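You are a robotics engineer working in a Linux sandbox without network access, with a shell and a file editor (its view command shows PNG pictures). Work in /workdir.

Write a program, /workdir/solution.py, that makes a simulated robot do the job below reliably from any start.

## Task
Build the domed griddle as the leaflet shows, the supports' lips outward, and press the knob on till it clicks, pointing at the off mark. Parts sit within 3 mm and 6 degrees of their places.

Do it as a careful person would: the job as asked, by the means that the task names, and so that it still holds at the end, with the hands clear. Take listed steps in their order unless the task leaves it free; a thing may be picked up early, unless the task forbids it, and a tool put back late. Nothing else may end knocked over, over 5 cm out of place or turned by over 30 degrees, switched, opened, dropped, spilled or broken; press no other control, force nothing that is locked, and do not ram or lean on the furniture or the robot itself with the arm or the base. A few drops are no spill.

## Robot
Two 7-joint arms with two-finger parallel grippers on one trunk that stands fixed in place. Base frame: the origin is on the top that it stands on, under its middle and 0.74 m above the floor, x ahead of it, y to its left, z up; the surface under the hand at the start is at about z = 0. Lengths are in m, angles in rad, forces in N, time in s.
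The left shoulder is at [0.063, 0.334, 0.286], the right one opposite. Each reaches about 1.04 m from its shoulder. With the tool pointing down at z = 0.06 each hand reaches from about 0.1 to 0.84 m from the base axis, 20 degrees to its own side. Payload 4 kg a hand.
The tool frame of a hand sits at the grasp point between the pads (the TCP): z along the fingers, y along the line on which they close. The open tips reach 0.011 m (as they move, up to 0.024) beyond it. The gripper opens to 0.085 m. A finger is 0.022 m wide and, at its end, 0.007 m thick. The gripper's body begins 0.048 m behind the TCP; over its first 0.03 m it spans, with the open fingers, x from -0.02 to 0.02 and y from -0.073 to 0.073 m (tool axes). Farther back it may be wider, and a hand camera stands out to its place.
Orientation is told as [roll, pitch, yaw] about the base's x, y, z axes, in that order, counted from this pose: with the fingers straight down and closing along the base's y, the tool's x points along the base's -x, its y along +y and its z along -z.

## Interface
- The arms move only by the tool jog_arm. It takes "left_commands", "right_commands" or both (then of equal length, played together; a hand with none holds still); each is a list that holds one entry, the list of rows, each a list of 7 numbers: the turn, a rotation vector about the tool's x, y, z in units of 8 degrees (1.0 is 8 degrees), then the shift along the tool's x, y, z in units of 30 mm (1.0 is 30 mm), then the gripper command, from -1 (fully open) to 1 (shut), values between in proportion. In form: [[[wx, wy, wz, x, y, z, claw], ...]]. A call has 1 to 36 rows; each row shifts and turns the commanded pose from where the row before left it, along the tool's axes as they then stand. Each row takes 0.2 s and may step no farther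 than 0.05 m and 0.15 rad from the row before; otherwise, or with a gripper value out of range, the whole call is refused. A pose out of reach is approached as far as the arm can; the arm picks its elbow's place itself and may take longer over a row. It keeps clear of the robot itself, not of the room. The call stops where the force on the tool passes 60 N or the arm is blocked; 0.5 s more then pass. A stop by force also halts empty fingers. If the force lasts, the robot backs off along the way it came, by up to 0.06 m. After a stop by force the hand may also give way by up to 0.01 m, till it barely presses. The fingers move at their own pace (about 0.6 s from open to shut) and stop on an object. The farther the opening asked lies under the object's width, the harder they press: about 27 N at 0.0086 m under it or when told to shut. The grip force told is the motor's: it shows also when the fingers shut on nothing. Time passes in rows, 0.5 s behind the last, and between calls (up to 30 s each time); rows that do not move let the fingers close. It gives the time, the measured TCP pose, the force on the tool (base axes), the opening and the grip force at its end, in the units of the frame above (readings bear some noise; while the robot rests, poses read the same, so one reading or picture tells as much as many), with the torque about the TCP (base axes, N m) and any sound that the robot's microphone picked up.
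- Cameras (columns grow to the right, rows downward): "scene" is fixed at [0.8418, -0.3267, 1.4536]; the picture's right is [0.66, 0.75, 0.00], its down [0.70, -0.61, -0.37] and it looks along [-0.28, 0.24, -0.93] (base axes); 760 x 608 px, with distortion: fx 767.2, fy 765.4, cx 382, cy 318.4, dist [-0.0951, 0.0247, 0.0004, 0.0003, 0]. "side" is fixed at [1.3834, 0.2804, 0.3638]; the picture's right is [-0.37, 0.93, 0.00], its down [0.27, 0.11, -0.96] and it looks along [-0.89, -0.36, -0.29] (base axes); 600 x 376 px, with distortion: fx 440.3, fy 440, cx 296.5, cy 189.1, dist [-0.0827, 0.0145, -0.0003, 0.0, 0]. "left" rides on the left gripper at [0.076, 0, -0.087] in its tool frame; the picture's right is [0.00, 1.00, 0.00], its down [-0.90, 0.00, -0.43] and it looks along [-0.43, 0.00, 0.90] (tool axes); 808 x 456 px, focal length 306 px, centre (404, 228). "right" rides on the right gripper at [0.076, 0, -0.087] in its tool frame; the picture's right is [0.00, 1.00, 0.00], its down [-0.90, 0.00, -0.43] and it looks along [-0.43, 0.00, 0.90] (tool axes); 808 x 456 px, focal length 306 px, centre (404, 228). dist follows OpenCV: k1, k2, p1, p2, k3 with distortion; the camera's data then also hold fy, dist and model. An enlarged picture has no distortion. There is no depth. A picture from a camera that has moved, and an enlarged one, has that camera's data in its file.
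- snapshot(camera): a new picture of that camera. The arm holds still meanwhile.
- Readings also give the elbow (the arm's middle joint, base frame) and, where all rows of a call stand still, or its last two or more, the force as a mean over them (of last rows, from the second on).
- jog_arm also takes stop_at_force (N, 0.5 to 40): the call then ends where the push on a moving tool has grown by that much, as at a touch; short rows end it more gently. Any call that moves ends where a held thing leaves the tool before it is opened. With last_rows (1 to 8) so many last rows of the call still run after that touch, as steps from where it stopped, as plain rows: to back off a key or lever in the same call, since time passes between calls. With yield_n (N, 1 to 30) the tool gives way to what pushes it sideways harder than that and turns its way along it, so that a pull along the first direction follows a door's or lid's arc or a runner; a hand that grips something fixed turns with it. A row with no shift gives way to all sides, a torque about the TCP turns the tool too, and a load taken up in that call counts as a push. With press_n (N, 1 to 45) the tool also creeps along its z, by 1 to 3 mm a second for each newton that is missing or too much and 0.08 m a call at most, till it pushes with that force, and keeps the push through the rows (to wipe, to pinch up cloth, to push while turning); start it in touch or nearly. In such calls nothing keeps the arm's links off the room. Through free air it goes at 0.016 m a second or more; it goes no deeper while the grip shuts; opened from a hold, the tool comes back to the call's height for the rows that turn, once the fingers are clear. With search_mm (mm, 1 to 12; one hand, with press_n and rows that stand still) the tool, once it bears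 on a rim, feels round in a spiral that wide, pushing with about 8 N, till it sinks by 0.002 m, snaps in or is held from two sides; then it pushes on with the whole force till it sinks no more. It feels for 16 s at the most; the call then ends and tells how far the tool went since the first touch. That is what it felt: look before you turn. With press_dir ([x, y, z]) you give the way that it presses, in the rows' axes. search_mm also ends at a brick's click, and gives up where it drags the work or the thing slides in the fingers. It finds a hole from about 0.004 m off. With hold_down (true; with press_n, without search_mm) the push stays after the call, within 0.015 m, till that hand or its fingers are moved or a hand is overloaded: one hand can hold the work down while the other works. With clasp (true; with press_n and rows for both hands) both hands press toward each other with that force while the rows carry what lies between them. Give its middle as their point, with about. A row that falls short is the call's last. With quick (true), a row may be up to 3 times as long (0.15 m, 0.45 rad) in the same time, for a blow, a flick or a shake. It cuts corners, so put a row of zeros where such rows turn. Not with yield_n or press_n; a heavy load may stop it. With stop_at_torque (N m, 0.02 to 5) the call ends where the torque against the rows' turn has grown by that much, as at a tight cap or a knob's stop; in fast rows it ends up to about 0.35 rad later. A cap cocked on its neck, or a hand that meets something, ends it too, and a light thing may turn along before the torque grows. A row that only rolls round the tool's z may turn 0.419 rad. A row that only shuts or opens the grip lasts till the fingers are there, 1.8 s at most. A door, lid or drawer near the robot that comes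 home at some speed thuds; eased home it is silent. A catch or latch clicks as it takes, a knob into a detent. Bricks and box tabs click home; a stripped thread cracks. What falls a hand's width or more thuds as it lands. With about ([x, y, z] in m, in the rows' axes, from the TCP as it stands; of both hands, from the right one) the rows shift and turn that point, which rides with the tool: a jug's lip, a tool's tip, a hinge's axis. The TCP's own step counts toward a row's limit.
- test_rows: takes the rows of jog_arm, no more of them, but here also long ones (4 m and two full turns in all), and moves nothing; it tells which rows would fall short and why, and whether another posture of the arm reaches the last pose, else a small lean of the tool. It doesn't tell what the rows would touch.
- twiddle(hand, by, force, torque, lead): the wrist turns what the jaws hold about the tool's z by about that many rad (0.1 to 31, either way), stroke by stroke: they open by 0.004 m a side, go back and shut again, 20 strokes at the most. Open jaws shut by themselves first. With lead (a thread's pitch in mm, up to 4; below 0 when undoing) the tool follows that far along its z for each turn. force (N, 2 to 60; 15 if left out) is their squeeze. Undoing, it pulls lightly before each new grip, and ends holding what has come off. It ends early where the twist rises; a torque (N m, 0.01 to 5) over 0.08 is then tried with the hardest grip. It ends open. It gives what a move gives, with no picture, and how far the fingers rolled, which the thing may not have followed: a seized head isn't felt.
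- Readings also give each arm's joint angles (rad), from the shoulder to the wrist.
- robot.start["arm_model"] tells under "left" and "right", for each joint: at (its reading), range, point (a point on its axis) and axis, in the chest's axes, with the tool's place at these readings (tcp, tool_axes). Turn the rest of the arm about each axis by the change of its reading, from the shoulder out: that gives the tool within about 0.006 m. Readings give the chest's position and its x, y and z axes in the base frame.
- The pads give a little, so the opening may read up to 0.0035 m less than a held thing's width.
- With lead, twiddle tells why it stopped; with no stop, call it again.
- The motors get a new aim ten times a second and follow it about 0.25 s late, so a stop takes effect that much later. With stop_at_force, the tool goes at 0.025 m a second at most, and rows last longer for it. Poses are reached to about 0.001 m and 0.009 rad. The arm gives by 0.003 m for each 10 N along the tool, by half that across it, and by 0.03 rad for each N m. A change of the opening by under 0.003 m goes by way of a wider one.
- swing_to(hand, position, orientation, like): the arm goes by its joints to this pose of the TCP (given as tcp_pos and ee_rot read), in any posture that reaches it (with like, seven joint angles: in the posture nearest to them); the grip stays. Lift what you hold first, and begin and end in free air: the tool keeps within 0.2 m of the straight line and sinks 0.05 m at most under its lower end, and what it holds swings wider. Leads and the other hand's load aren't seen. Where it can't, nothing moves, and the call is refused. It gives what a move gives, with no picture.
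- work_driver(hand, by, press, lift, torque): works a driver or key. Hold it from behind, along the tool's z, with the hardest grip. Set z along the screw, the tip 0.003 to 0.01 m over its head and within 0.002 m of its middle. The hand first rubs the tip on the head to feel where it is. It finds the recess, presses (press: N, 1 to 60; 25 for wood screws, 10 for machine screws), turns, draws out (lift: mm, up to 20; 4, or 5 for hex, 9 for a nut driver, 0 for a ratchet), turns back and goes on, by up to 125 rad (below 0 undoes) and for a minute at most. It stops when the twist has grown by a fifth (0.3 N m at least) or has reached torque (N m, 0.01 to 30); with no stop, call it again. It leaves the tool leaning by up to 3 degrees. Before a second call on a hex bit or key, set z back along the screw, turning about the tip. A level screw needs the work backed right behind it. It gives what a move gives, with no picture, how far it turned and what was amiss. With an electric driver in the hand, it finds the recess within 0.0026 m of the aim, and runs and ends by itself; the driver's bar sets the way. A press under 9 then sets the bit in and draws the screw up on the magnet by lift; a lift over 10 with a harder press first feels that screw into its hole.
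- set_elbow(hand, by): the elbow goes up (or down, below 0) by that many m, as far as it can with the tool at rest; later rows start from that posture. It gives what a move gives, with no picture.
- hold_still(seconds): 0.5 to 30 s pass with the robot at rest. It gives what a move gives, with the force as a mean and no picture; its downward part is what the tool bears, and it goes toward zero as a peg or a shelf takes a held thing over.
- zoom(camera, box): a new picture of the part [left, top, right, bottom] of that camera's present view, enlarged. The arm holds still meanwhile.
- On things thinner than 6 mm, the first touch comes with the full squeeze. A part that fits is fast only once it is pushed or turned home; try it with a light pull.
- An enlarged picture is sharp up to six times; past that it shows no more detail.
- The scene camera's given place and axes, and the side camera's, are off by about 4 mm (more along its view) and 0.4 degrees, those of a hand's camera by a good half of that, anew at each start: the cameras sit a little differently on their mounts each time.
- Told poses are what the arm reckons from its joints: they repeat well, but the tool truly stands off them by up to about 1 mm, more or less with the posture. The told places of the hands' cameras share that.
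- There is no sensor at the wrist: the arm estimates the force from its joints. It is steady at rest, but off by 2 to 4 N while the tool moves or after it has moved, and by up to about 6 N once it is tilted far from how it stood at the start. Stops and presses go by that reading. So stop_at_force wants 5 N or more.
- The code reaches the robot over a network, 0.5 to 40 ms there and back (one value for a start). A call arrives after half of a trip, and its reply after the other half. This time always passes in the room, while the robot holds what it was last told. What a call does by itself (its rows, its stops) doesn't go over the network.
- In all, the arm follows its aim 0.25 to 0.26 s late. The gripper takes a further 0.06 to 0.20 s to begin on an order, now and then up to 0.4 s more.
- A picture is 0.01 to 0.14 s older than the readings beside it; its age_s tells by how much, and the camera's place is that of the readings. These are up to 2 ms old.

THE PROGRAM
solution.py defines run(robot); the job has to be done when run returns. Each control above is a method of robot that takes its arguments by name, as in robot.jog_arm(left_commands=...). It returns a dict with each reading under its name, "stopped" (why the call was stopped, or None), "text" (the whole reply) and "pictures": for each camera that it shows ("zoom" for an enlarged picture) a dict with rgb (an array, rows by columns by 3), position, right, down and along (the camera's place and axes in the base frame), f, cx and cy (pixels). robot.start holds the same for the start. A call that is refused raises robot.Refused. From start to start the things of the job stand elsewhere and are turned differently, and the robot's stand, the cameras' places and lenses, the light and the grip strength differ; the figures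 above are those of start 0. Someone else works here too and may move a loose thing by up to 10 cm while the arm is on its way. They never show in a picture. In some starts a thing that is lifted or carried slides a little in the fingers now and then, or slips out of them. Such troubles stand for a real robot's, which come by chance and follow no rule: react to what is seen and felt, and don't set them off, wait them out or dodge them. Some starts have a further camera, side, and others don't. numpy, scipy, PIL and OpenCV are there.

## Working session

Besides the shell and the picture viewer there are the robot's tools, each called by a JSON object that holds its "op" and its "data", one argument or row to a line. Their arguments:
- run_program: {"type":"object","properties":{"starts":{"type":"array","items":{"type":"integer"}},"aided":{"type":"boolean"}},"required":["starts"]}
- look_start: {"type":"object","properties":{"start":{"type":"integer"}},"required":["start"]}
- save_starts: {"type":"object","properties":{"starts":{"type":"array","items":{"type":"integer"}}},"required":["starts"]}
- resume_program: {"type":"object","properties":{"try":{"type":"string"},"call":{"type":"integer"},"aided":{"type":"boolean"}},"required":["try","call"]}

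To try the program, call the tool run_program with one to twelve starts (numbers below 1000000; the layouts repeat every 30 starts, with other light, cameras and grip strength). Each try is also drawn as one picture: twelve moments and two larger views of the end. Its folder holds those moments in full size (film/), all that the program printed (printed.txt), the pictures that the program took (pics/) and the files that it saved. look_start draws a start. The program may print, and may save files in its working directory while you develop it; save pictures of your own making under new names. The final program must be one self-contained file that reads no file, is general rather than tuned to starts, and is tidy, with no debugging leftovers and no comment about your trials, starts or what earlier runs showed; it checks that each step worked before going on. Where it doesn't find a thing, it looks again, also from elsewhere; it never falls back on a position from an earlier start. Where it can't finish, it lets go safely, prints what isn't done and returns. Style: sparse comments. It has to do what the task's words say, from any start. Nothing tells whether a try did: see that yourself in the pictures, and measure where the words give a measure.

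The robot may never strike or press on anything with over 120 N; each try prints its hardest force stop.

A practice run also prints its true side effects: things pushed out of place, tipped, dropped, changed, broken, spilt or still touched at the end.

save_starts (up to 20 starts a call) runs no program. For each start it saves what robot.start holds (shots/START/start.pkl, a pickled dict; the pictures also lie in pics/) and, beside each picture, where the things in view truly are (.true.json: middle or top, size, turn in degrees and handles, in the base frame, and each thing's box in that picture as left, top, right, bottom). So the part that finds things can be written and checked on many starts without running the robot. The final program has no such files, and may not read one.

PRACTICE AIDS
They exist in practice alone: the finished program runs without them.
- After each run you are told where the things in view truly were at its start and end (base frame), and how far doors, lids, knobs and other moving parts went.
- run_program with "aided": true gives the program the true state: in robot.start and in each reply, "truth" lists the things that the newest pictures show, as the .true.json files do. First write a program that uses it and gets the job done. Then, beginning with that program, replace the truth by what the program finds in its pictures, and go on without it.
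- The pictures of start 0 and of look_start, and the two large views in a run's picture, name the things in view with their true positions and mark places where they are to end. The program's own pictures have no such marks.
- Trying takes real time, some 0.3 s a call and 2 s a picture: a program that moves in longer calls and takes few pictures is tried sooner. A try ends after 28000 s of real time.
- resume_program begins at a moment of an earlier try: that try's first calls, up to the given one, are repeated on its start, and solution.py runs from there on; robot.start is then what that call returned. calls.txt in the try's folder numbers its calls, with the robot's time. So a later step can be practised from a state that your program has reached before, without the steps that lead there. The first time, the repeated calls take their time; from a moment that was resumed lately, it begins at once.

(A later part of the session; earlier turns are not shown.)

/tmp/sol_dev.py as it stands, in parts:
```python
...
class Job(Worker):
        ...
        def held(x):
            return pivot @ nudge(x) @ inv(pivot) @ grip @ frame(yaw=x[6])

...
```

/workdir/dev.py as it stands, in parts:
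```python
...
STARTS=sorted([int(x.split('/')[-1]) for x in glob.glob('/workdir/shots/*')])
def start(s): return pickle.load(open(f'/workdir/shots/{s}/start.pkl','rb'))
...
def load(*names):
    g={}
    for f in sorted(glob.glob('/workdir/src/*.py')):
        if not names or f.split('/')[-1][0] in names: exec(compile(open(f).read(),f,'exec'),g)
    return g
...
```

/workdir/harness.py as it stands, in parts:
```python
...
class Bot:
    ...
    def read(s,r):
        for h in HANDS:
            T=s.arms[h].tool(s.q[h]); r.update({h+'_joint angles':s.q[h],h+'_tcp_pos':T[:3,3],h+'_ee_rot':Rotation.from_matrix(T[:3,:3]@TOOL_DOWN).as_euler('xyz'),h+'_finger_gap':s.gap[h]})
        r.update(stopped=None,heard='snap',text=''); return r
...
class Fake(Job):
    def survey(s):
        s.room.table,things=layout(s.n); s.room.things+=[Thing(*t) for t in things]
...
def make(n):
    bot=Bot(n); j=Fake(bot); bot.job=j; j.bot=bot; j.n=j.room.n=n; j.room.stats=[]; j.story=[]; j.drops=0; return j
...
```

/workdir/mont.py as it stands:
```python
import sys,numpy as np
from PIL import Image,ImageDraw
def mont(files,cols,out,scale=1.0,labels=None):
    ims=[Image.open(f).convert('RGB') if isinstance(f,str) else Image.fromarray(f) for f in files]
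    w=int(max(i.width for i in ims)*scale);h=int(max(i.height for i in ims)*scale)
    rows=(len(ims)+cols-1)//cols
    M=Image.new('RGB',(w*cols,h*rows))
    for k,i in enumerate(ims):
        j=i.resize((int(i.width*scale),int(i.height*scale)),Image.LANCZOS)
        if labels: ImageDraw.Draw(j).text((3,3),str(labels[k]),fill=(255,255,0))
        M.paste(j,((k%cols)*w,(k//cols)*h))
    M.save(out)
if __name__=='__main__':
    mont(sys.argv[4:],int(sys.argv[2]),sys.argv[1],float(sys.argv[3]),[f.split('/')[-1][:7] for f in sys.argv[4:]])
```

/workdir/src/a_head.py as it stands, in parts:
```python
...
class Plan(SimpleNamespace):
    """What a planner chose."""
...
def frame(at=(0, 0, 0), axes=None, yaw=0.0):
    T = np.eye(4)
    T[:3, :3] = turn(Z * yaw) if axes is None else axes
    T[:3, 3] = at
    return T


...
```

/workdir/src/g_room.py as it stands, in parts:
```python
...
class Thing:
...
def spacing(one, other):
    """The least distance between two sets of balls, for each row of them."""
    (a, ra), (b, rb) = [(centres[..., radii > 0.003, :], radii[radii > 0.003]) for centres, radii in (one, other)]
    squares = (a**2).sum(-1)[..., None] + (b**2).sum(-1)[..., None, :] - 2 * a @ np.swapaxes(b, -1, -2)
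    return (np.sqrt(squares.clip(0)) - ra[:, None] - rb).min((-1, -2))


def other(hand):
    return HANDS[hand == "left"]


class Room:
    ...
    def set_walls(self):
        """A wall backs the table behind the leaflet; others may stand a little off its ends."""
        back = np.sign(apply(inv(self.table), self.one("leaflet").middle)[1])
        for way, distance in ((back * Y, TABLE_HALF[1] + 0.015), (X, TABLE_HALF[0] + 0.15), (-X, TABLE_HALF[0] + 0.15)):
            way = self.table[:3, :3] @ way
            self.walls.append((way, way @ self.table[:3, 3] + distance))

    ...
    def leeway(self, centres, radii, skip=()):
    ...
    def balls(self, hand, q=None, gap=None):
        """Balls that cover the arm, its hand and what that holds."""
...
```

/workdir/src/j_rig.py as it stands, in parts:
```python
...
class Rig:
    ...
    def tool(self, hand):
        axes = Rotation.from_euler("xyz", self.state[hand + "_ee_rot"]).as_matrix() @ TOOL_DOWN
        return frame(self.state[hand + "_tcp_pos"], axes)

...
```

```bash
cd /workdir && cat harness.py fake.py devhook.py dev.py
```

```text
"""Kinematic stand-in: perfect perception, checks planning only.  usage: harness.py drop_probability seed [starts]"""
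from dev import *
import time, os, traceback
from multiprocessing import Pool
G=load(); globals().update(G)
np.set_printoptions(precision=2,suppress=True,linewidth=170)
def layout(s):
    f=f'/tmp/lay{s}.pkl'
    if not os.path.exists(f):
        import fake
        r=fake.room_of(s); pickle.dump((r.table,[(t.kind,t.pose) for t in r.things[3:]]),open(f,'wb'))
    return pickle.load(open(f,'rb'))
class Bot:
    class Refused(Exception): pass
    def __init__(s,n):
        s.start=start(n); d=s.start; s.q={h:np.array(d[h+'_joint angles']) for h in HANDS}; s.gap=dict.fromkeys(HANDS,0.085); s.width={}; s.time=0; s.notes=[]; s.swings=0; s.top=0
        s.arms={h:Arm(d['arm_model'][h],d['chest position']) for h in HANDS}; s.start=s.read(dict(d))
    def read(s,r):
        for h in HANDS:
            T=s.arms[h].tool(s.q[h]); r.update({h+'_joint angles':s.q[h],h+'_tcp_pos':T[:3,3],h+'_ee_rot':Rotation.from_matrix(T[:3,:3]@TOOL_DOWN).as_euler('xyz'),h+'_finger_gap':s.gap[h]})
        r.update(stopped=None,heard='snap',text=''); return r
    def swing_to(s,hand,like,**k):
        s.time+=np.abs(s.q[hand]-like).max()/0.35+0.75; s.q[hand]=np.array(like); s.swings+=1
        if s.job.rig.held[hand]: s.top=max(s.top,k['position'][2])
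        return s.read({})
    def test_rows(s,**k): return dict(text='')
    def jog_arm(s,**k):
        for h in HANDS:
            if h+'_commands' in k:
                T=s.arms[h].tool(s.q[h]); rows=np.array(k[h+'_commands'][0])
                if k.get('stop_at_force') and s.job.rig.held[h] and len(rows)>4: rows=rows[:-3]
                for r in rows:
                    assert np.linalg.norm(r[3:6])*0.03<=0.05 and np.radians(8*np.linalg.norm(r[:3]))<=0.15
                    T=T@frame(r[3:6]*0.03,turn(np.radians(8*r[:3]))); q,ok=s.arms[h].solve(s.q[h][None],T[None],4); s.q[h]=q[0]
                    if not ok[0]: s.notes.append('short')
                s.gap[h]=s.width[h] if rows[-1,6]==1 else (1-rows[-1,6])*0.0425; s.time+=0.2*len(rows)+0.7
        r=s.read({}); s.job.rig.state=r
        if spacing(s.job.room.balls('left'),s.job.room.balls('right'))[0]<0.015: s.notes.append('arms')
        return r
def dropped(room,kind,near,rng):
    for _ in range(200):
        at=near*[1,1,0]+np.r_[rng.normal(0,0.06,2),0]; base=room.one('base')
        if base.distance(at+0.02*Z)<-0.005: at[2]=PLATE
        rolls=ROLLS[kind]; T=list(rests(kind,at,[rolls[rng.integers(len(rolls))]],7)); T=T[rng.integers(len(T))]
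        if kind!='support': T=T@frame(yaw=rng.uniform(0,2*PI))
        P=apply(T,SHAPES[kind].points)
        if P[:,2].min()>at[2]-0.001 and room.on_table(at,0.03) and all(t.distance(P).min()>(-0.0005 if t is base and at[2] else 0.002) for t in room.things): return T
class Fake(Job):
    def survey(s):
        s.room.table,things=layout(s.n); s.room.things+=[Thing(*t) for t in things]
    def spot(s,v): pass
    def calibrate(s,hand):
        if hand in s.rig.fixes: return
        V=[]
        for o in circle(0.04,PLATE,3): s.visit(apply(s.room.one('base').pose,o),0.27,[hand],V); V.append(s.rig.snapshot(hand))
        s.rig.fixes[hand]=np.eye(4)
    def measure_base(s,*a): pass
    def measure_dome(s,*a,**k): pass
    def examine(s,*a,**k): return True
    def in_hand(s,*a): return 0,0
    def sits(s,*a): return True
    def take_dome(s,plan): s.bot.width.update({h:g.width for h,g in plan.grips.items()}); return super().take_dome(plan)
    def take(s,plan,*a):
        s.bot.width[plan.hand]=plan.width; r=super().take(plan,*a); s.story.append(plan.thing.kind[0]+plan.hand[0].upper())
        if s.rng.random()<s.p and s.drops<2:
            s.drops+=1; th=plan.thing; w=s.rng.random()**2; T=dropped(s.room,th.kind,th.middle*(1-w)+w*s.room.one('base').middle,s.rng)
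            if T is not None:
                s.story.append(f'DROP{T[:3,3]}up{T[2,:3]}'); s.room.things.append(Thing(th.kind,T)); s.rig.held[plan.hand]=None; s.bot.width[plan.hand]=0; s.bot.gap[plan.hand]=0
                raise Trouble('drop')
        return r
    def set_down(s,hand,*a):
        th=s.rig.held[hand].thing; super().set_down(hand,*a); tilt=np.degrees(np.arccos(th.pose[2,2]*.99999)); s.story.append(f'down{tilt:.0f}')
        if 20<tilt<85:
            up=th.pose[2,:3]; to={'body':56,'knob':90}.get(th.kind,0); ax=unit(np.cross(Z,th.pose[:3,2])); R=turn(ax*np.radians(to-tilt))@th.pose[:3,:3]
            th.pose=frame([*th.pose[:2,3],0],R)
        th.pose[2,3]-=apply(th.pose,th.shape.vertices)[:,2].min()
Rig.snapshot=Rig.zoom=lambda s,h,*a,**k: SimpleNamespace(tool=s.tool(h) if h in HANDS else None)
G['fit_pose']=lambda sh,T,*a,**k:(T,1)
_route=Room.route
def route(s,hand,goal):
    t0=time.process_time(); r=_route(s,hand,goal); s.stats.append((r is not None,time.process_time()-t0))
    if r is None and os.environ.get('DUMP'): pickle.dump(dict(n=s.n,hand=hand,goal=goal,q=dict(s.rig.robot.q),gap=dict(s.rig.robot.gap),things=[(t.kind,t.pose) for t in s.things[3:]],held={h:l and (l.thing.kind,l.grip) for h,l in s.rig.held.items()}),open(f'/tmp/fail_{s.n}_{len(s.stats)}.pkl','wb'))
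    return r
Room.route=route
def make(n):
    bot=Bot(n); j=Fake(bot); bot.job=j; j.bot=bot; j.n=j.room.n=n; j.room.stats=[]; j.story=[]; j.drops=0; return j
def job(a):
    n,p,seed=a; j=make(n); bot=j.bot; j.p=p; j.rng=np.random.default_rng(seed*100+n); out=[]; G['print']=lambda *a:out.append(' '.join(map(str,a))); t0=time.process_time()
    try: j.build()
    except Exception: out.append(traceback.format_exc()[-500:])
    st=np.array(j.room.stats); out=[o for o in out if not o.endswith(': drop')]; ok=out[-1].startswith('The'); out=[f"{o}x{out.count(o)}" for o in dict.fromkeys(out[:-1] if ok else out)]
    return ok,not out and not bot.notes,f"{n:2d} {'ok' if ok else 'FAIL'} cpu{time.process_time()-t0:.0f} t{bot.time:.0f} sw{bot.swings} top{bot.top:.2f} noroute{(st[:,0]==0).sum()} {' '.join(j.story)} {set(bot.notes) or ''} {'; '.join(out)}"
if __name__=='__main__':
    cv2.setNumThreads(1); S=[int(a) for a in sys.argv[3:]] or STARTS
    with Pool(2) as P: R=P.map(job,[(n,float(sys.argv[1]),int(sys.argv[2])) for n in S],1)
    for ok,clean,line in R:
        if not clean or os.environ.get('ALL'): print(line)
    print('ok',sum(r[0] for r in R),'clean',sum(r[1] for r in R),'of',len(R))
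from dev import *
import time
g=load('a','b','c','d','e','f','g','h','i');globals().update(g)
np.set_printoptions(precision=3,suppress=True,linewidth=170)
LIE={}
class FakeRig:
    def __init__(s,d):
        s.arms={h:Arm(d['arm_model'][h],d['chest position']) for h in HANDS}
        s.q={h:np.array(d[h+'_joint angles']) for h in HANDS}; s.held={h:None for h in HANDS}
    def joints(s,h): return s.q[h]
    def gap(s,h): return 0.06
def views_of(d):
    arms={h:Arm(d['arm_model'][h],d['chest position']) for h in HANDS}
    out=[]
    for c in ('scene','left','right'):
        v=View(d['pictures'][c]); sol=list(SHAPES['trunk'].solids)
        for h,a in arms.items():
            pl,ax,T=a.chain(np.array(d[h+'_joint angles'])); C,R=a.balls(pl); T=T[0]
            sol.append(disc(0.062,0,0.3,count=12)+a.shoulder*[1,1,0])
            sol+=[c_+1.15*r*BALL for c_,r in zip(C[0],R)]
            if h==c: sol+=[apply(T,s) for s in hand_outline(d[h+'_finger_gap'])]
            else:
                C,R=hand_balls(d[h+'_finger_gap']); sol+=[c_+(r+0.012)*BALL for c_,r in zip(apply(T,C),R)]
        v.draw(v.clear,sol,0); t=table_tint(v)
        if t is not None: sort_colours(v,t); out.append(v)
    return out
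def true_pose(t):
    k=t['name'].split()[-1]; c=np.array(t['centre']); R=turn(Z*np.radians(t['yaw']))
    if k=='support' and t['tilt']>45:
        R=R@(turn(X*PI/2) if c[2]<0.009 else turn(Z*PI/2)@turn(Y*PI/2))
        return k,frame(c-R@SHAPES[k].middle,R)
    if k=='body': c=c-0.007*R[:,0]
    return k,frame([c[0],c[1],t['foot_top_z'][0]],R)
def room_of(s):
    d=start(s); room=Room(FakeRig(d)); V=views_of(d)
    room.table=scan('table',V,(0.35,0),0.5,0.012)[0][1]
    for t in truth(s): room.things.append(Thing(*true_pose(t)))
    room.set_walls()
    r=scan('rack',V,room.table[:2,3],0.66,0.006)[0][1]
    room.things.append(Thing('rack',fit_pose(SHAPES['rack'],r,V,[.005,.005,1e-4,1e-4,1e-4,.05])[0]))
    return room


# ================= dev tracing =================
import pickle, time, traceback
np.set_printoptions(precision=4, suppress=True, linewidth=200)
LOG = open("log.txt", "w")
DEV = SimpleNamespace(truth={}, rig=None, n=0, views=[], calls=0)
def log(*a):
    print(f"[{DEV.calls:3d} {DEV.rig.state['clock'] if DEV.rig else 0:6.1f}]", *a, file=LOG, flush=True)
def mm(v): return np.round(np.array(v) * 1e3, 1)
def ps(T): return f"{mm(T[:3,3])} yaw{np.degrees(yaw_of(T)):.1f} up{np.round(T[2,:3],2)}"
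class Spy:
    def __init__(s, robot): s.robot = robot; s.start = robot.start; s.Refused = robot.Refused; s.note(robot.start)
    def note(s, r):
        for t in r.get("truth", []) or []:
            k = t["name"].split()[-1]
            L = DEV.truth.setdefault(k, [])
            L[:] = [u for u in L if k == "support" and np.linalg.norm(np.array(u["centre"]) - t["centre"]) > 0.01] + [t]
    def __getattr__(s, name):
        def f(**k):
            DEV.calls += 1
            try: r = getattr(s.robot, name)(**k)
            except s.robot.Refused as e: log("REFUSED", name, e); raise
            s.note(r)
            if name == "test_rows": log("  . test", r["text"][:200])
            elif name not in ("zoom", "snapshot"):
                hs = [h for h in HANDS if h + "_commands" in k or k.get("hand") == h]
                o = {a: b for a, b in k.items() if "commands" not in a and a not in ("position", "orientation", "like", "hand", "press_dir")}
                n = max([len(k[h + "_commands"][0]) for h in HANDS if h + "_commands" in k] + [0])
                log("  .", name[:5], n, *[f"{a[:5]}={b}" for a, b in o.items()], *[f"{h[0]}{mm(r[h+'_tcp_pos'])} F{np.round(r[h+'_ft_force'],1)} g{r[h+'_finger_gap']}" for h in hs],
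                    f"dq{np.abs(np.array(k['like'])-r[k['hand']+'_joint angles']).max():.2f}" if "like" in k else "", "STOP " + r["stopped"].split(";")[0][8:110].replace("the force on the tool changed by as much as was asked", "touch") if r["stopped"] else "", "HEARD " + str(r["heard"]) if r.get("heard") else "",
                    *[l[:200] for l in r["text"].split("\n") if not l.startswith(("left", "right", "clock", "chest", "heard", "stopped")) and l.strip()], *[l[:200] for l in r["text"].split("\n") if "short" in l])
            return r
        return f
def versus(kind, T):
    c = apply(T, SHAPES[kind].middle); L = DEV.truth.get(kind, [])
    if not L: return ""
    t = min(L, key=lambda t: np.linalg.norm(c - t["centre"]))
    return f" ERR{mm(c - t['centre'])} dyaw{np.degrees(wrap(yaw_of(T) - np.radians(t['yaw']))):.1f} tilt{t['tilt']}"
def trace(owner, name, show=None):
    f = getattr(owner, name) if owner else globals()[name]
    def g(*a, **k):
        t0 = time.process_time()
        if not show: log(">", name, *[x.kind if isinstance(x, Thing) else x for x in a[1:] if isinstance(x, (Thing, str))])
        try: r = f(*a, **k)
        except Trouble as e: log("!", name, e); raise
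        if show: log(name, show(r, *a, **k), f"{time.process_time()-t0:.1f}s")
        return r
    setattr(owner, name, g) if owner else globals().__setitem__(name, g)
def draw_fit(tag, shape, T, view):
    im = view.rgb.copy(); im[view.clear == 0] = im[view.clear == 0] // 4 * 3 + np.array([0, 0, 60], "u1")
    for u in edge_samples(shape, T, view)[1]: cv2.circle(im, (int(u[0] * 16), int(u[1] * 16)), 12, (0, 255, 0), -1, cv2.LINE_AA, 4)
    DEV.n += 1; cv2.imwrite(f"f{DEV.calls:03d}_{DEV.n:03d}_{tag}.jpg", im[..., ::-1], [cv2.IMWRITE_JPEG_QUALITY, 88])
def kind_of(shape): return [k for k, s in SHAPES.items() if s is shape][0]
_view = Rig.view
def dump_things(): return [(t.kind, t.pose, None if t.seat is None else [s is t.seat for s in SEATS[t.kind]].index(True)) for t in DEV.room.things]
def view(self, camera, picture, wide=True):
    DEV.rig = self; v = _view(self, camera, picture, wide); v.tag = DEV.calls
    pic = {k: x for k, x in picture.items() if k != "rgb"}
    DEV.views.append(dict(call=DEV.calls, camera=camera, pic=pic, png=cv2.imencode(".png", picture["rgb"])[1], clear=cv2.imencode(".png", v.clear)[1], fix=self.fixes.get(camera), tool=v.tool, tint=self.tints.get(camera), wide=wide,
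                          held={h: (l.thing.kind, l.grip) for h, l in self.held.items() if l}, things=dump_things(), table=DEV.room.table, walls=DEV.room.walls, q={h: self.joints(h) for h in HANDS}, truth={k: list(x) for k, x in DEV.truth.items()}))
    return v
Rig.view = view
_room = Room.__init__
def room_init(self, rig): _room(self, rig); DEV.room = self; DEV.rig = rig
Room.__init__ = room_init
def show_examine(r, s, thing, views, *a, **k):
    draw_fit("ex_" + thing.kind, thing.shape, r.pose, views[-1])
    return f"{thing.kind} {bool(r)} col{r.colour:.2f} edg{r.edges:.2f} {ps(r.pose)}{versus(thing.kind, r.pose)}"
trace(Finder, "examine", show_examine)
def show_base(r, s, views, *a, **k):
    b = s.room.one("base"); draw_fit("base", b.shape, b.pose, views[-1]); return f"{ps(b.pose)}{versus('base', b.pose)} share{DEV.share:.2f}"
trace(Finder, "measure_base", show_base)
_fe = fit_edges
def fit_edges(*a, **k):
    r = _fe(*a, **k); DEV.share = r[1]; DEV.x = r[0]; return r
_fp = fit_pose
def fit_pose(shape, T, views, *a, **k):
    r = _fp(shape, T, views, *a, **k)
    if shape is SHAPES["dome"]:
        log("dome fit", ps(r[0]), versus("dome", r[0]), f"share{r[1]:.2f}")
        for v in views: draw_fit("dome", shape, r[0], v)
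    return r
_id = identify
def identify(*a, **k): DEV.seen = _id(*a, **k); return DEV.seen
_cal = Finder.calibrate
def cal(s, hand):
    new = hand not in s.rig.fixes; _cal(s, hand)
    if new: log("calibrate", hand, mm(DEV.x[:3]), np.degrees(DEV.x[3:6]), f"share{DEV.share:.2f}", ps(s.room.one("base").pose), versus("base", s.room.one("base").pose))
Finder.calibrate = cal
def show_held(r, s, hand, view, *a, **k):
    l = s.rig.held[hand]; draw_fit("held_" + l.thing.kind, l.thing.shape, view.tool @ l.grip, view)
    return f"{l.thing.kind} change {r[0]*1e3:.1f}mm {np.degrees(r[1]):.1f}deg {versus(l.thing.kind, view.tool @ l.grip)}"
trace(Job, "in_hand", show_held)
trace(None, "plan_move", lambda r, room, t, goal, *a, **k: f"{t.kind} " + (f"{r.hand} c{r.cost:.1f} w{r.width} lean{np.degrees(np.arccos(-0.99999*(t.pose @ r.tool)[2,2])):.0f} q{np.round(r.start,2)}" if r else "NONE"))
for n in ("plan_carry", "plan_drag"): trace(None, n, lambda r, *a, **k: "NONE" if not r else f"c{r.cost:.1f} {ps(r.goal)} " + " ".join(f"{h} w{g.width} lean{np.degrees(np.arccos(-0.99999*g.tool[2,2])):.0f} q{np.round(g.track[0],2)}..{np.round(g.track[-1],2)}" for h, g in r.grips.items()))
_route = Room.route
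def route(s, hand, goal):
    t0 = time.process_time(); r = _route(s, hand, goal)
    if r is None or len(r) > 1: log("route", hand, r and len(r), f"{time.process_time()-t0:.1f}s")
    return r
Room.route = route
trace(Rig, "settle", lambda r, s, hand, T, *a: f"{mm(s.tool(hand)[:3,3]-T[:3,3])} {np.round(np.degrees(turn_vector(s.tool(hand)[:3,:3] @ T[:3,:3].T)),2)}")
_spot = Finder.spot
def spot(s, views):
    n = len(s.room.things); _spot(s, views)
    for t in s.room.things[n:]: log("spotted", t.kind, ps(t.pose), versus(t.kind, t.pose))
Finder.spot = spot
def show_sits(r, s, thing, views, *a):
    draw_fit("sits_" + thing.kind, thing.shape, DEV.seen.pose, views[-1])
    return f"{thing.kind} {r} off {ps(inv(s.room.one('base').pose @ thing.seat) @ DEV.seen.pose)} col{DEV.seen.colour:.2f} edg{DEV.seen.edges:.2f}{versus(thing.kind, DEV.seen.pose)}"
trace(Job, "sits", show_sits)
trace(Job, "lower", lambda r, s, hand, tool, *a: f"{r} {mm(s.rig.tool(hand)[:3,3]-tool[:3,3])}")
trace(Job, "carry", lambda r, s, *a, **k: " ".join(f"q{np.round(s.rig.joints(h),2)}" for h in HANDS))
for n in ("fit_part", "fit_dome", "take", "set_down", "check"): trace(Job, n)
for n in ("study", "comb"): trace(Finder, n)
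_run = run
def run(robot):
    try: _run(Spy(robot))
    except Exception: log(traceback.format_exc()); print(traceback.format_exc()[-600:])
    finally:
        pickle.dump(DEV.views, open("views.pkl", "wb")); print("calls", DEV.calls, "clock", DEV.rig.state["clock"])
import json,glob,pickle,sys,numpy as np,cv2
from PIL import Image
from mont import mont
STARTS=sorted([int(x.split('/')[-1]) for x in glob.glob('/workdir/shots/*')])
def start(s): return pickle.load(open(f'/workdir/shots/{s}/start.pkl','rb'))
def truth(s):
    T={}
    for f in glob.glob(f'/workdir/shots/{s}/pics/*.true.json'):
        for t in json.load(open(f))['things']: T[(t['name'],tuple(t['centre']))]=t
    return [t for k,t in sorted(T.items())]
def one(T,n): return [t for t in T if n==t['name'].split()[-1]][0]
def loadpic(f):
    d=json.load(open(f[:-4]+'.json')); d['rgb']=np.array(Image.open(f).convert('RGB')); return d
def lastrun(k=1): return sorted(glob.glob('/workdir/runs/*'))[-k]
def load(*names):
    g={}
    for f in sorted(glob.glob('/workdir/src/*.py')):
        if not names or f.split('/')[-1][0] in names: exec(compile(open(f).read(),f,'exec'),g)
    return g
def overlay(g,view,items,col=(0,255,0),up=1):
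    im=cv2.resize(view.rgb,None,fx=up,fy=up,interpolation=cv2.INTER_CUBIC)
    for sh,T in items:
        p,px,n=g['edge_samples'](sh,T,view)
        for u in (px+.5)*up-.5: cv2.circle(im,(int(u[0]*16),int(u[1]*16)),10,col,-1,cv2.LINE_AA,4)
    return im
def rect(view,T,xs,ys,res):
    u,v=np.meshgrid(np.arange(xs[0],xs[1],res),np.arange(ys[1],ys[0],-res))
    P=np.stack([u,v,0*u],-1)@T[:3,:3].T+T[:3,3]; uv=view.project(P).astype('f4')
    return cv2.remap(view.rgb,uv,None,cv2.INTER_LINEAR)
def grid(im,xs,ys,res,step):
    im=im.copy()
    for x in np.arange(np.ceil(xs[0]/step),xs[1]/step):
        u=int(round((x*step-xs[0])/res)); im[::3,min(u,im.shape[1]-1)]=(0,255,0); cv2.putText(im,str(int(round(x*step*1000))),(u+1,10),0,0.35,(255,255,0))
    for y in np.arange(np.ceil(ys[0]/step),ys[1]/step):
        v=int(round((ys[1]-y*step)/res)); im[min(v,im.shape[0]-1),::3]=(0,255,0); cv2.putText(im,str(int(round(y*step*1000))),(1,v-1),0,0.35,(255,255,0))
    return im
```

View /workdir/start0/pics/000_scene.png

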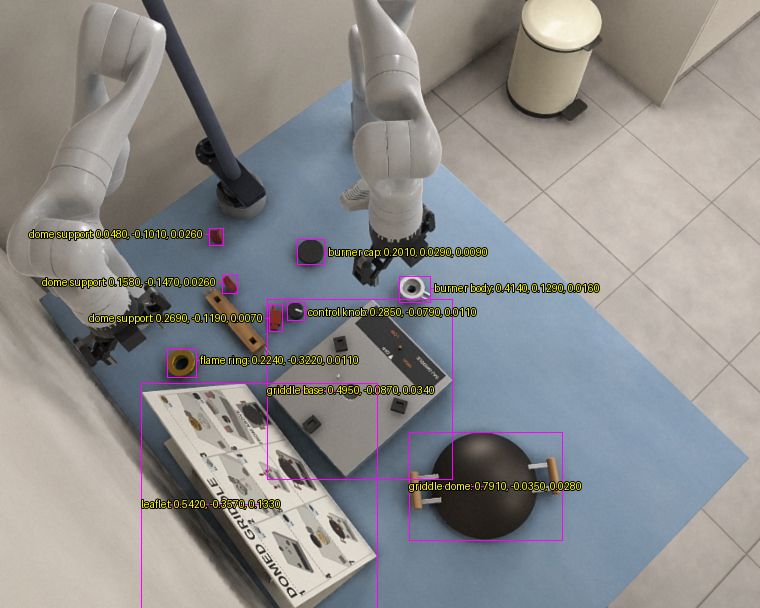

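```bash
cd /workdir && ls /tmp/fail_* /tmp/lay* 2>/dev/null | tr '\n' ' '; ls runs | tr '\n' ' '; cat runs/017_start1/printed.txt | head -30; cat runs/017_start5/printed.txt | head; cat runs/017_start9/printed.txt | head -20; git status 2>&1 | head -2
```

```text
/tmp/fail_0_10.pkl /tmp/fail_0_11.pkl /tmp/fail_0_12.pkl /tmp/fail_0_13.pkl /tmp/fail_0_14.pkl /tmp/fail_0_9.pkl /tmp/fail_14_25.pkl /tmp/fail_15_18.pkl /tmp/fail_15_27.pkl /tmp/fail_15_29.pkl /tmp/fail_15_31.pkl /tmp/fail_15_33.pkl /tmp/fail_15_35.pkl /tmp/fail_16_22.pkl /tmp/fail_18_18.pkl /tmp/fail_18_19.pkl /tmp/fail_18_20.pkl /tmp/fail_18_21.pkl /tmp/fail_18_22.pkl /tmp/fail_18_23.pkl /tmp/fail_18_36.pkl /tmp/fail_18_37.pkl /tmp/fail_18_38.pkl /tmp/fail_18_39.pkl /tmp/fail_18_40.pkl /tmp/fail_18_41.pkl /tmp/fail_19_25.pkl /tmp/fail_1_29.pkl /tmp/fail_20_18.pkl /tmp/fail_20_19.pkl /tmp/fail_20_20.pkl /tmp/fail_20_21.pkl /tmp/fail_20_22.pkl /tmp/fail_20_23.pkl /tmp/fail_21_21.pkl /tmp/fail_21_22.pkl /tmp/fail_21_24.pkl /tmp/fail_21_26.pkl /tmp/fail_21_40.pkl /tmp/fail_23_38.pkl /tmp/fail_23_39.pkl /tmp/fail_23_41.pkl /tmp/fail_23_42.pkl /tmp/fail_24_15.pkl /tmp/fail_24_16.pkl /tmp/fail_24_17.pkl /tmp/fail_24_18.pkl /tmp/fail_24_19.pkl /tmp/fail_24_20.pkl /tmp/fail_27_30.pkl /tmp/fail_27_31.pkl /tmp/fail_27_32.pkl /tmp/fail_27_34.pkl /tmp/fail_27_35.pkl /tmp/fail_2_23.pkl /tmp/fail_2_24.pkl /tmp/fail_43_22.pkl /tmp/fail_43_23.pkl /tmp/fail_43_24.pkl /tmp/fail_43_25.pkl /tmp/fail_43_26.pkl /tmp/fail_43_27.pkl /tmp/fail_43_29.pkl /tmp/fail_43_30.pkl /tmp/fail_43_31.pkl /tmp/fail_43_32.pkl /tmp/fail_43_33.pkl /tmp/fail_43_34.pkl /tmp/fail_5_25.pkl /tmp/fail_5_26.pkl /tmp/fail_5_27.pkl /tmp/fail_5_28.pkl /tmp/fail_5_29.pkl /tmp/fail_5_30.pkl /tmp/fail_5_31.pkl /tmp/fail_5_32.pkl /tmp/fail_5_33.pkl /tmp/fail_5_35.pkl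 /tmp/fail_5_36.pkl /tmp/fail_5_37.pkl /tmp/fail_5_38.pkl /tmp/fail_5_39.pkl /tmp/fail_5_40.pkl /tmp/fail_5_41.pkl /tmp/fail_5_42.pkl /tmp/fail_5_43.pkl /tmp/fail_5_44.pkl /tmp/fail_5_45.pkl /tmp/fail_5_46.pkl /tmp/fail_5_47.pkl /tmp/fail_5_48.pkl /tmp/fail_5_49.pkl /tmp/fail_5_50.pkl /tmp/fail_5_52.pkl /tmp/fail_5_53.pkl /tmp/fail_5_54.pkl /tmp/fail_5_55.pkl /tmp/fail_5_56.pkl /tmp/fail_5_57.pkl /tmp/fail_5_58.pkl /tmp/fail_5_59.pkl /tmp/fail_5_60.pkl /tmp/fail_5_61.pkl /tmp/fail_5_62.pkl /tmp/fail_5_63.pkl /tmp/fail_5_64.pkl /tmp/fail_5_65.pkl /tmp/fail_5_74.pkl /tmp/fail_5_75.pkl /tmp/fail_5_76.pkl /tmp/fail_9_10.pkl /tmp/fail_9_11.pkl /tmp/fail_9_13.pkl /tmp/fail_9_14.pkl /tmp/fail_9_15.pkl /tmp/fail_9_16.pkl /tmp/fail_9_17.pkl /tmp/fail_9_18.pkl /tmp/fail_9_43.pkl /tmp/fail_9_6.pkl /tmp/fail_9_7.pkl /tmp/fail_9_8.pkl /tmp/fail_9_9.pkl /tmp/lay0.pkl /tmp/lay1.pkl /tmp/lay10.pkl /tmp/lay12.pkl /tmp/lay14.pkl /tmp/lay15.pkl /tmp/lay16.pkl /tmp/lay17.pkl /tmp/lay18.pkl /tmp/lay19.pkl /tmp/lay2.pkl /tmp/lay20.pkl /tmp/lay21.pkl /tmp/lay22.pkl /tmp/lay23.pkl /tmp/lay24.pkl /tmp/lay25.pkl /tmp/lay26.pkl /tmp/lay27.pkl /tmp/lay28.pkl /tmp/lay29.pkl /tmp/lay3.pkl /tmp/lay4.pkl /tmp/lay41.pkl /tmp/lay43.pkl /tmp/lay5.pkl /tmp/lay6.pkl /tmp/lay7.pkl /tmp/lay8.pkl /tmp/lay9.pkl 003_start0 004_start43 005_start0 006_start0 007_start0 007_start30 008_start0 009_start0 010_start0 011_start12 011_start2 011_start21 012_start12 013_start15 013_start19 013_start2 013_start20 013_start23 013_start26 013_start27 013_start6 014_start20 015_start20 016_start0 017_start1 017_start12 017_start20 017_start26 017_start5 017_start9 body: the body slipped out of the fingers
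body: the right arm has no free way
body: the right arm has no free way
body: the left arm has no free way
body: the body slipped out of the fingers
body: no grip suits the body
body: no grip suits the body
body: no grip suits the body
body: no grip suits the body
body: no grip suits the body
body: no grip suits the body
body: no grip suits the body
body: no grip suits the body
Not done: body, ring, cap, support, knob, dome
calls 133 clock 420.0
support: swing_to was refused: it found no way there; nothing moved
support: the left arm has no free way
support: the left arm has no free way
support: the left arm has no free way
support: the left arm has no free way
support: the left arm has no free way
support: the left arm has no free way
support: the left arm has no free way
support: the left arm has no free way
support: the left arm has no free way
body: the left arm has no free way
body: the left arm has no free way
body: the left arm has no free way
body: the left arm has no free way
body: the left arm has no free way
body: the left arm has no free way
body: the left arm has no free way
body: the left arm has no free way
body: the left arm has no free way
body: the left arm has no free way
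body: the left arm has no free way
body: the left arm has no free way
body: the left arm has no free way
Not done: body, ring, cap, support, knob, dome
calls 96 clock 194.1
bash: line 94: git: command not found
```

```bash
cd /workdir && cp -r src /tmp/src_v1 && cat > t3.py <<'EOF'
from harness import *
import glob
def restore(f):
    d=pickle.load(open(f,'rb')); j=make(d['n']); j.survey(); j.room.set_walls(); j.room.things[3:]=[Thing(*t) for t in d['things']]
    j.bot.q=d['q']; j.bot.gap=d['gap']; j.rig.state=j.bot.read({})
    for h,l in d['held'].items(): j.rig.held[h]=l and Plan(thing=Thing(l[0],frame()),grip=l[1])
    return j,d
if __name__=='__main__':
  seen=set()
  for f in sorted(glob.glob('/tmp/fail_*.pkl'),key=lambda f:[int(x) for x in f[10:-4].split('_')]):
    j,d=restore(f); h=d['hand']; r=j.room; Q=np.array([d['q'][h],d['goal']])
    key=(d['n'],h,tuple(Q[0].round(1)))
    if key in seen: continue
    seen.add(key)
    c,ra=r.balls(h,Q)
    print(f[10:-4],h[0],'held' if d['held'][h] else '', 'arm',r.leeway(c[:,2:9],ra[2:9]+0.01,[r.columns[h]]),'hand',r.leeway(c[:,9:],ra[9:]+0.012),'other',spacing((c,ra),r.balls(other(h))),'from',r.arms[h].tool(Q[0])[:3,3],'to',r.arms[h].tool(Q[1])[:3,3],'oth',j.rig.tool(other(h))[:3,3], 'dq1',Q[:,0])
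EOF
export OMP_NUM_THREADS=1 OPENBLAS_NUM_THREADS=1; python3 t3.py; python3 - <<'EOF'
from dev import *
g=load('a','b','c','f')
for s in (0,1,5,9,18):
    d=start(s)
    for h in ('left','right'):
        a=g['Arm'](d['arm_model'][h],d['chest position']); print(s,h,a.shoulder.round(3),a.low.round(2),a.high.round(2),round(a.upper,3),round(a.fore,3),round(a.hand,3))
EOF
```

```text
0_9 r  arm [5.87 6.  ] hand [4.49 6.  ] other [0.01 0.02] from [ 0.48 -0.33  0.33] to [ 0.35 -0.25  0.3 ] oth [ 0.22 -0.32  0.13] dq1 [-0.    0.26]
1_29 r  arm [6. 6.] hand [4.11 5.43] other [0.11 0.38] from [0.27 0.12 0.14] to [-0.15 -0.12  0.3 ] oth [0.47 0.22 0.33] dq1 [1.13 2.35]
2_23 r  arm [6. 6.] hand [4.11 6.  ] other [0.09 0.44] from [0.25 0.19 0.14] to [-0.3  -0.12  0.33] oth [0.48 0.33 0.33] dq1 [1.23 2.62]
5_25 l held arm [6. 6.] hand [1.38 6.  ] other [0.02 0.3 ] from [ 0.17 -0.34  0.11] to [ 0.52 -0.02  0.15] oth [ 0.36 -0.33  0.45] dq1 [1.26 0.49]
5_26 r  arm [5.44 5.94] hand [4.56 6.  ] other [0.   0.02] from [ 0.36 -0.33  0.45] to [ 0.47 -0.22  0.33] oth [ 0.17 -0.34  0.16] dq1 [-0.    0.26]
5_32 l held arm [6. 6.] hand [1.83 6.  ] other [0.   0.21] from [ 0.17 -0.34  0.16] to [0.23 0.01 0.15] oth [ 0.36 -0.33  0.45] dq1 [1.26 0.9 ]
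5_35 l held arm [6. 6.] hand [2.28 6.  ] other [-0.01  0.21] from [ 0.17 -0.34  0.21] to [0.23 0.01 0.15] oth [ 0.36 -0.33  0.45] dq1 [1.25 0.89]
5_42 l held arm [6. 6.] hand [4.2 6. ] other [-0.01  0.16] from [ 0.18 -0.33  0.26] to [ 0.18 -0.    0.15] oth [ 0.36 -0.33  0.45] dq1 [1.25 1.13]
5_49 l held arm [6. 6.] hand [4.73 6.  ] other [-0.01  0.16] from [ 0.18 -0.33  0.31] to [ 0.18 -0.    0.15] oth [ 0.36 -0.33  0.45] dq1 [1.24 1.12]
5_52 l held arm [6. 6.] hand [5.98 6.  ] other [-0.    0.16] from [ 0.18 -0.32  0.36] to [0.19 0.   0.15] oth [ 0.36 -0.33  0.45] dq1 [1.23 1.12]
5_59 l held arm [6. 6.] hand [6. 6.] other [-0.01  0.4 ] from [ 0.21 -0.29  0.44] to [0.5  0.18 0.15] oth [ 0.36 -0.33  0.45] dq1 [1.21 0.27]
5_74 r  arm [5.29 6.  ] hand [4.38 2.69] other [0.06 0.05] from [ 0.48 -0.33  0.33] to [-0.15 -0.12  0.3 ] oth [ 0.26 -0.27  0.11] dq1 [-0.    2.35]
9_6 r  arm [4.85 4.72] hand [4.41 6.  ] other [0.03 0.02] from [ 0.36 -0.33  0.45] to [ 0.35 -0.25  0.45] oth [ 0.19 -0.34  0.14] dq1 [-0.    0.26]
9_43 r  arm [6. 6.] hand [3.05 6.  ] other [0.37 0.12] from [-0.15 -0.12  0.3 ] to [0.4  0.06 0.21] oth [0.36 0.33 0.3 ] dq1 [1.05 0.85]
14_25 l  arm [6. 6.] hand [4.11 3.08] other [0.24 0.02] from [0.38 0.01 0.14] to [ 0.28 -0.34  0.14] oth [ 0.36 -0.33  0.45] dq1 [0.78 1.38]
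15_18 r  arm [6. 6.] hand [6. 6.] other [0.36 0.43] from [ 0.47 -0.22  0.33] to [-0.3  -0.12  0.33] oth [0.34 0.24 0.21] dq1 [0.26 2.62]
15_27 r  arm [6. 6.] hand [6. 6.] other [0.43 0.44] from [-0.35 -0.22  0.33] to [ 0.55 -0.03  0.15] oth [0.32 0.48 0.3 ] dq1 [2.25 0.55]
16_22 r  arm [4.02 3.84] hand [3.6 6. ] other [0.05 0.07] from [ 0.48 -0.33  0.33] to [ 0.06 -0.03  0.45] oth [ 0.43 -0.13  0.14] dq1 [-0.    1.57]
18_18 r  arm [6. 6.] hand [3.03 6.  ] other [0.06 0.07] from [-0.2  -0.18  0.3 ] to [ 0.27 -0.12  0.3 ] oth [ 0.08 -0.15  0.13] dq1 [2.62 0.78]
19_25 r  arm [6. 6.] hand [6. 6.] other [0.42 0.42] from [-0.3  -0.12  0.33] to [ 0.41 -0.08  0.13] oth [0.32 0.48 0.3 ] dq1 [2.62 0.62]
20_18 r  arm [6. 6.] hand [3.04 6.  ] other [0.09 0.09] from [-0.2  -0.18  0.3 ] to [ 0.27 -0.12  0.3 ] oth [ 0.08 -0.12  0.13] dq1 [2.62 0.78]
21_21 r  arm [6. 6.] hand [6.  2.7] other [0.01 0.01] from [ 0.47 -0.22  0.33] to [ 0.48 -0.33  0.33] oth [ 0.19 -0.3   0.11] dq1 [ 0.26 -0.  ]
21_24 l held arm [6. 6.] hand [3.52 6.  ] other [ 0.01 -0.  ] from [ 0.19 -0.3   0.11] to [ 0.51 -0.08  0.15] oth [ 0.47 -0.22  0.33] dq1 [1.32 0.82]
21_26 l held arm [6. 6.] hand [3.76 6.  ] other [-0.    0.22] from [ 0.19 -0.3   0.16] to [0.25 0.1  0.15] oth [ 0.47 -0.22  0.33] dq1 [1.32 0.88]
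21_40 l held arm [6. 6.] hand [6. 6.] other [-0.    0.27] from [ 0.26 -0.29  0.11] to [0.66 0.   0.15] oth [ 0.35 -0.25  0.45] dq1 [1.25 0.49]
23_38 r  arm [6. 6.] hand [6.   5.13] other [0.39 0.07] from [-0.15 -0.12  0.3 ] to [0.08 0.08 0.13] oth [0.47 0.44 0.33] dq1 [2.35 1.49]
24_15 r  arm [6. 6.] hand [3.04 6.  ] other [0.12 0.11] from [-0.2  -0.18  0.3 ] to [ 0.27 -0.12  0.3 ] oth [ 0.05 -0.09  0.13] dq1 [2.62 0.78]
27_30 r  arm [6. 6.] hand [6. 6.] other [0.42 0.17] from [-0.3  -0.12  0.33] to [ 0.26 -0.02  0.13] oth [0.35 0.25 0.3 ] dq1 [2.62 0.99]
43_22 r  arm [6. 6.] hand [5.23 5.4 ] other [0.   0.04] from [ 0.48 -0.33  0.33] to [ 0.36 -0.33  0.45] oth [ 0.21 -0.3   0.15] dq1 [-0. -0.]
0 left [0.06  0.33  0.286] [-3.05 -2.2  -3.05  0.03 -3.05 -2.04 -3.05] [3.05 2.2  3.05 2.53 3.05 2.04 3.05] 0.421 0.314 0.31
0 right [ 0.06  -0.33   0.286] [-3.05 -2.2  -3.05  0.03 -3.05 -2.04 -3.05] [3.05 2.2  3.05 2.53 3.05 2.04 3.05] 0.421 0.314 0.31
1 left [0.06  0.33  0.286] [-3.05 -2.2  -3.05  0.03 -3.05 -2.04 -3.05] [3.05 2.2  3.05 2.53 3.05 2.04 3.05] 0.421 0.314 0.309
1 right [ 0.06  -0.33   0.286] [-3.05 -2.2  -3.05  0.03 -3.05 -2.04 -3.05] [3.05 2.2  3.05 2.53 3.05 2.04 3.05] 0.421 0.314 0.31
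5 left [0.06  0.33  0.286] [-3.05 -2.2  -3.05  0.03 -3.05 -2.04 -3.05] [3.05 2.2  3.05 2.53 3.05 2.04 3.05] 0.421 0.314 0.31
5 right [ 0.06  -0.33   0.286] [-3.05 -2.2  -3.05  0.03 -3.05 -2.04 -3.05] [3.05 2.2  3.05 2.53 3.05 2.04 3.05] 0.421 0.314 0.309
9 left [0.06  0.33  0.286] [-3.05 -2.2  -3.05  0.03 -3.05 -2.04 -3.05] [3.05 2.2  3.05 2.53 3.05 2.04 3.05] 0.421 0.314 0.31
9 right [ 0.06  -0.33   0.286] [-3.05 -2.2  -3.05  0.03 -3.05 -2.04 -3.05] [3.05 2.2  3.05 2.53 3.05 2.04 3.05] 0.421 0.314 0.31
18 left [0.06  0.33  0.286] [-3.05 -2.2  -3.05  0.03 -3.05 -2.04 -3.05] [3.05 2.2  3.05 2.53 3.05 2.04 3.05] 0.421 0.314 0.31
18 right [ 0.06  -0.33   0.286] [-3.05 -2.2  -3.05  0.03 -3.05 -2.04 -3.05] [3.05 2.2  3.05 2.53 3.05 2.04 3.05] 0.421 0.314 0.31
```

```bash
cd /workdir && python3 - <<'EOF'
from dev import *
fs=[f'shots/{s}/pics/000_side.png' for s in STARTS]
import os
fs=[f for f in fs if os.path.exists(f)]
print(len(fs)); 
os.system('python3 mont.py v/a.png 4 0.55 '+' '.join(fs[:16]))
EOF
```

```text
30
```

View /workdir/v/a.png

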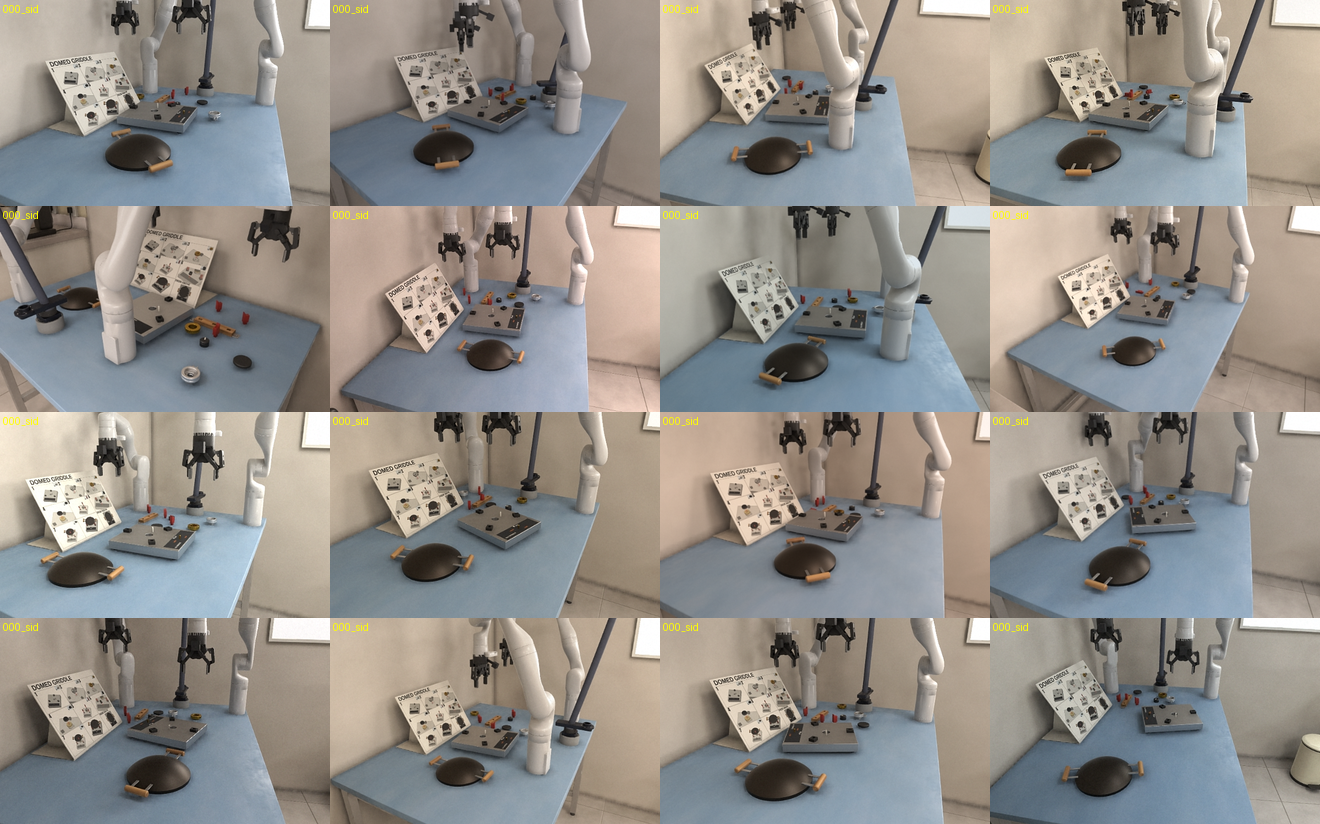

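```bash
cd /workdir && python3 mont.py v/a.png 2 1 shots/4/pics/000_side.png shots/4/pics/000_scene.png
```

```text
(no output)
```

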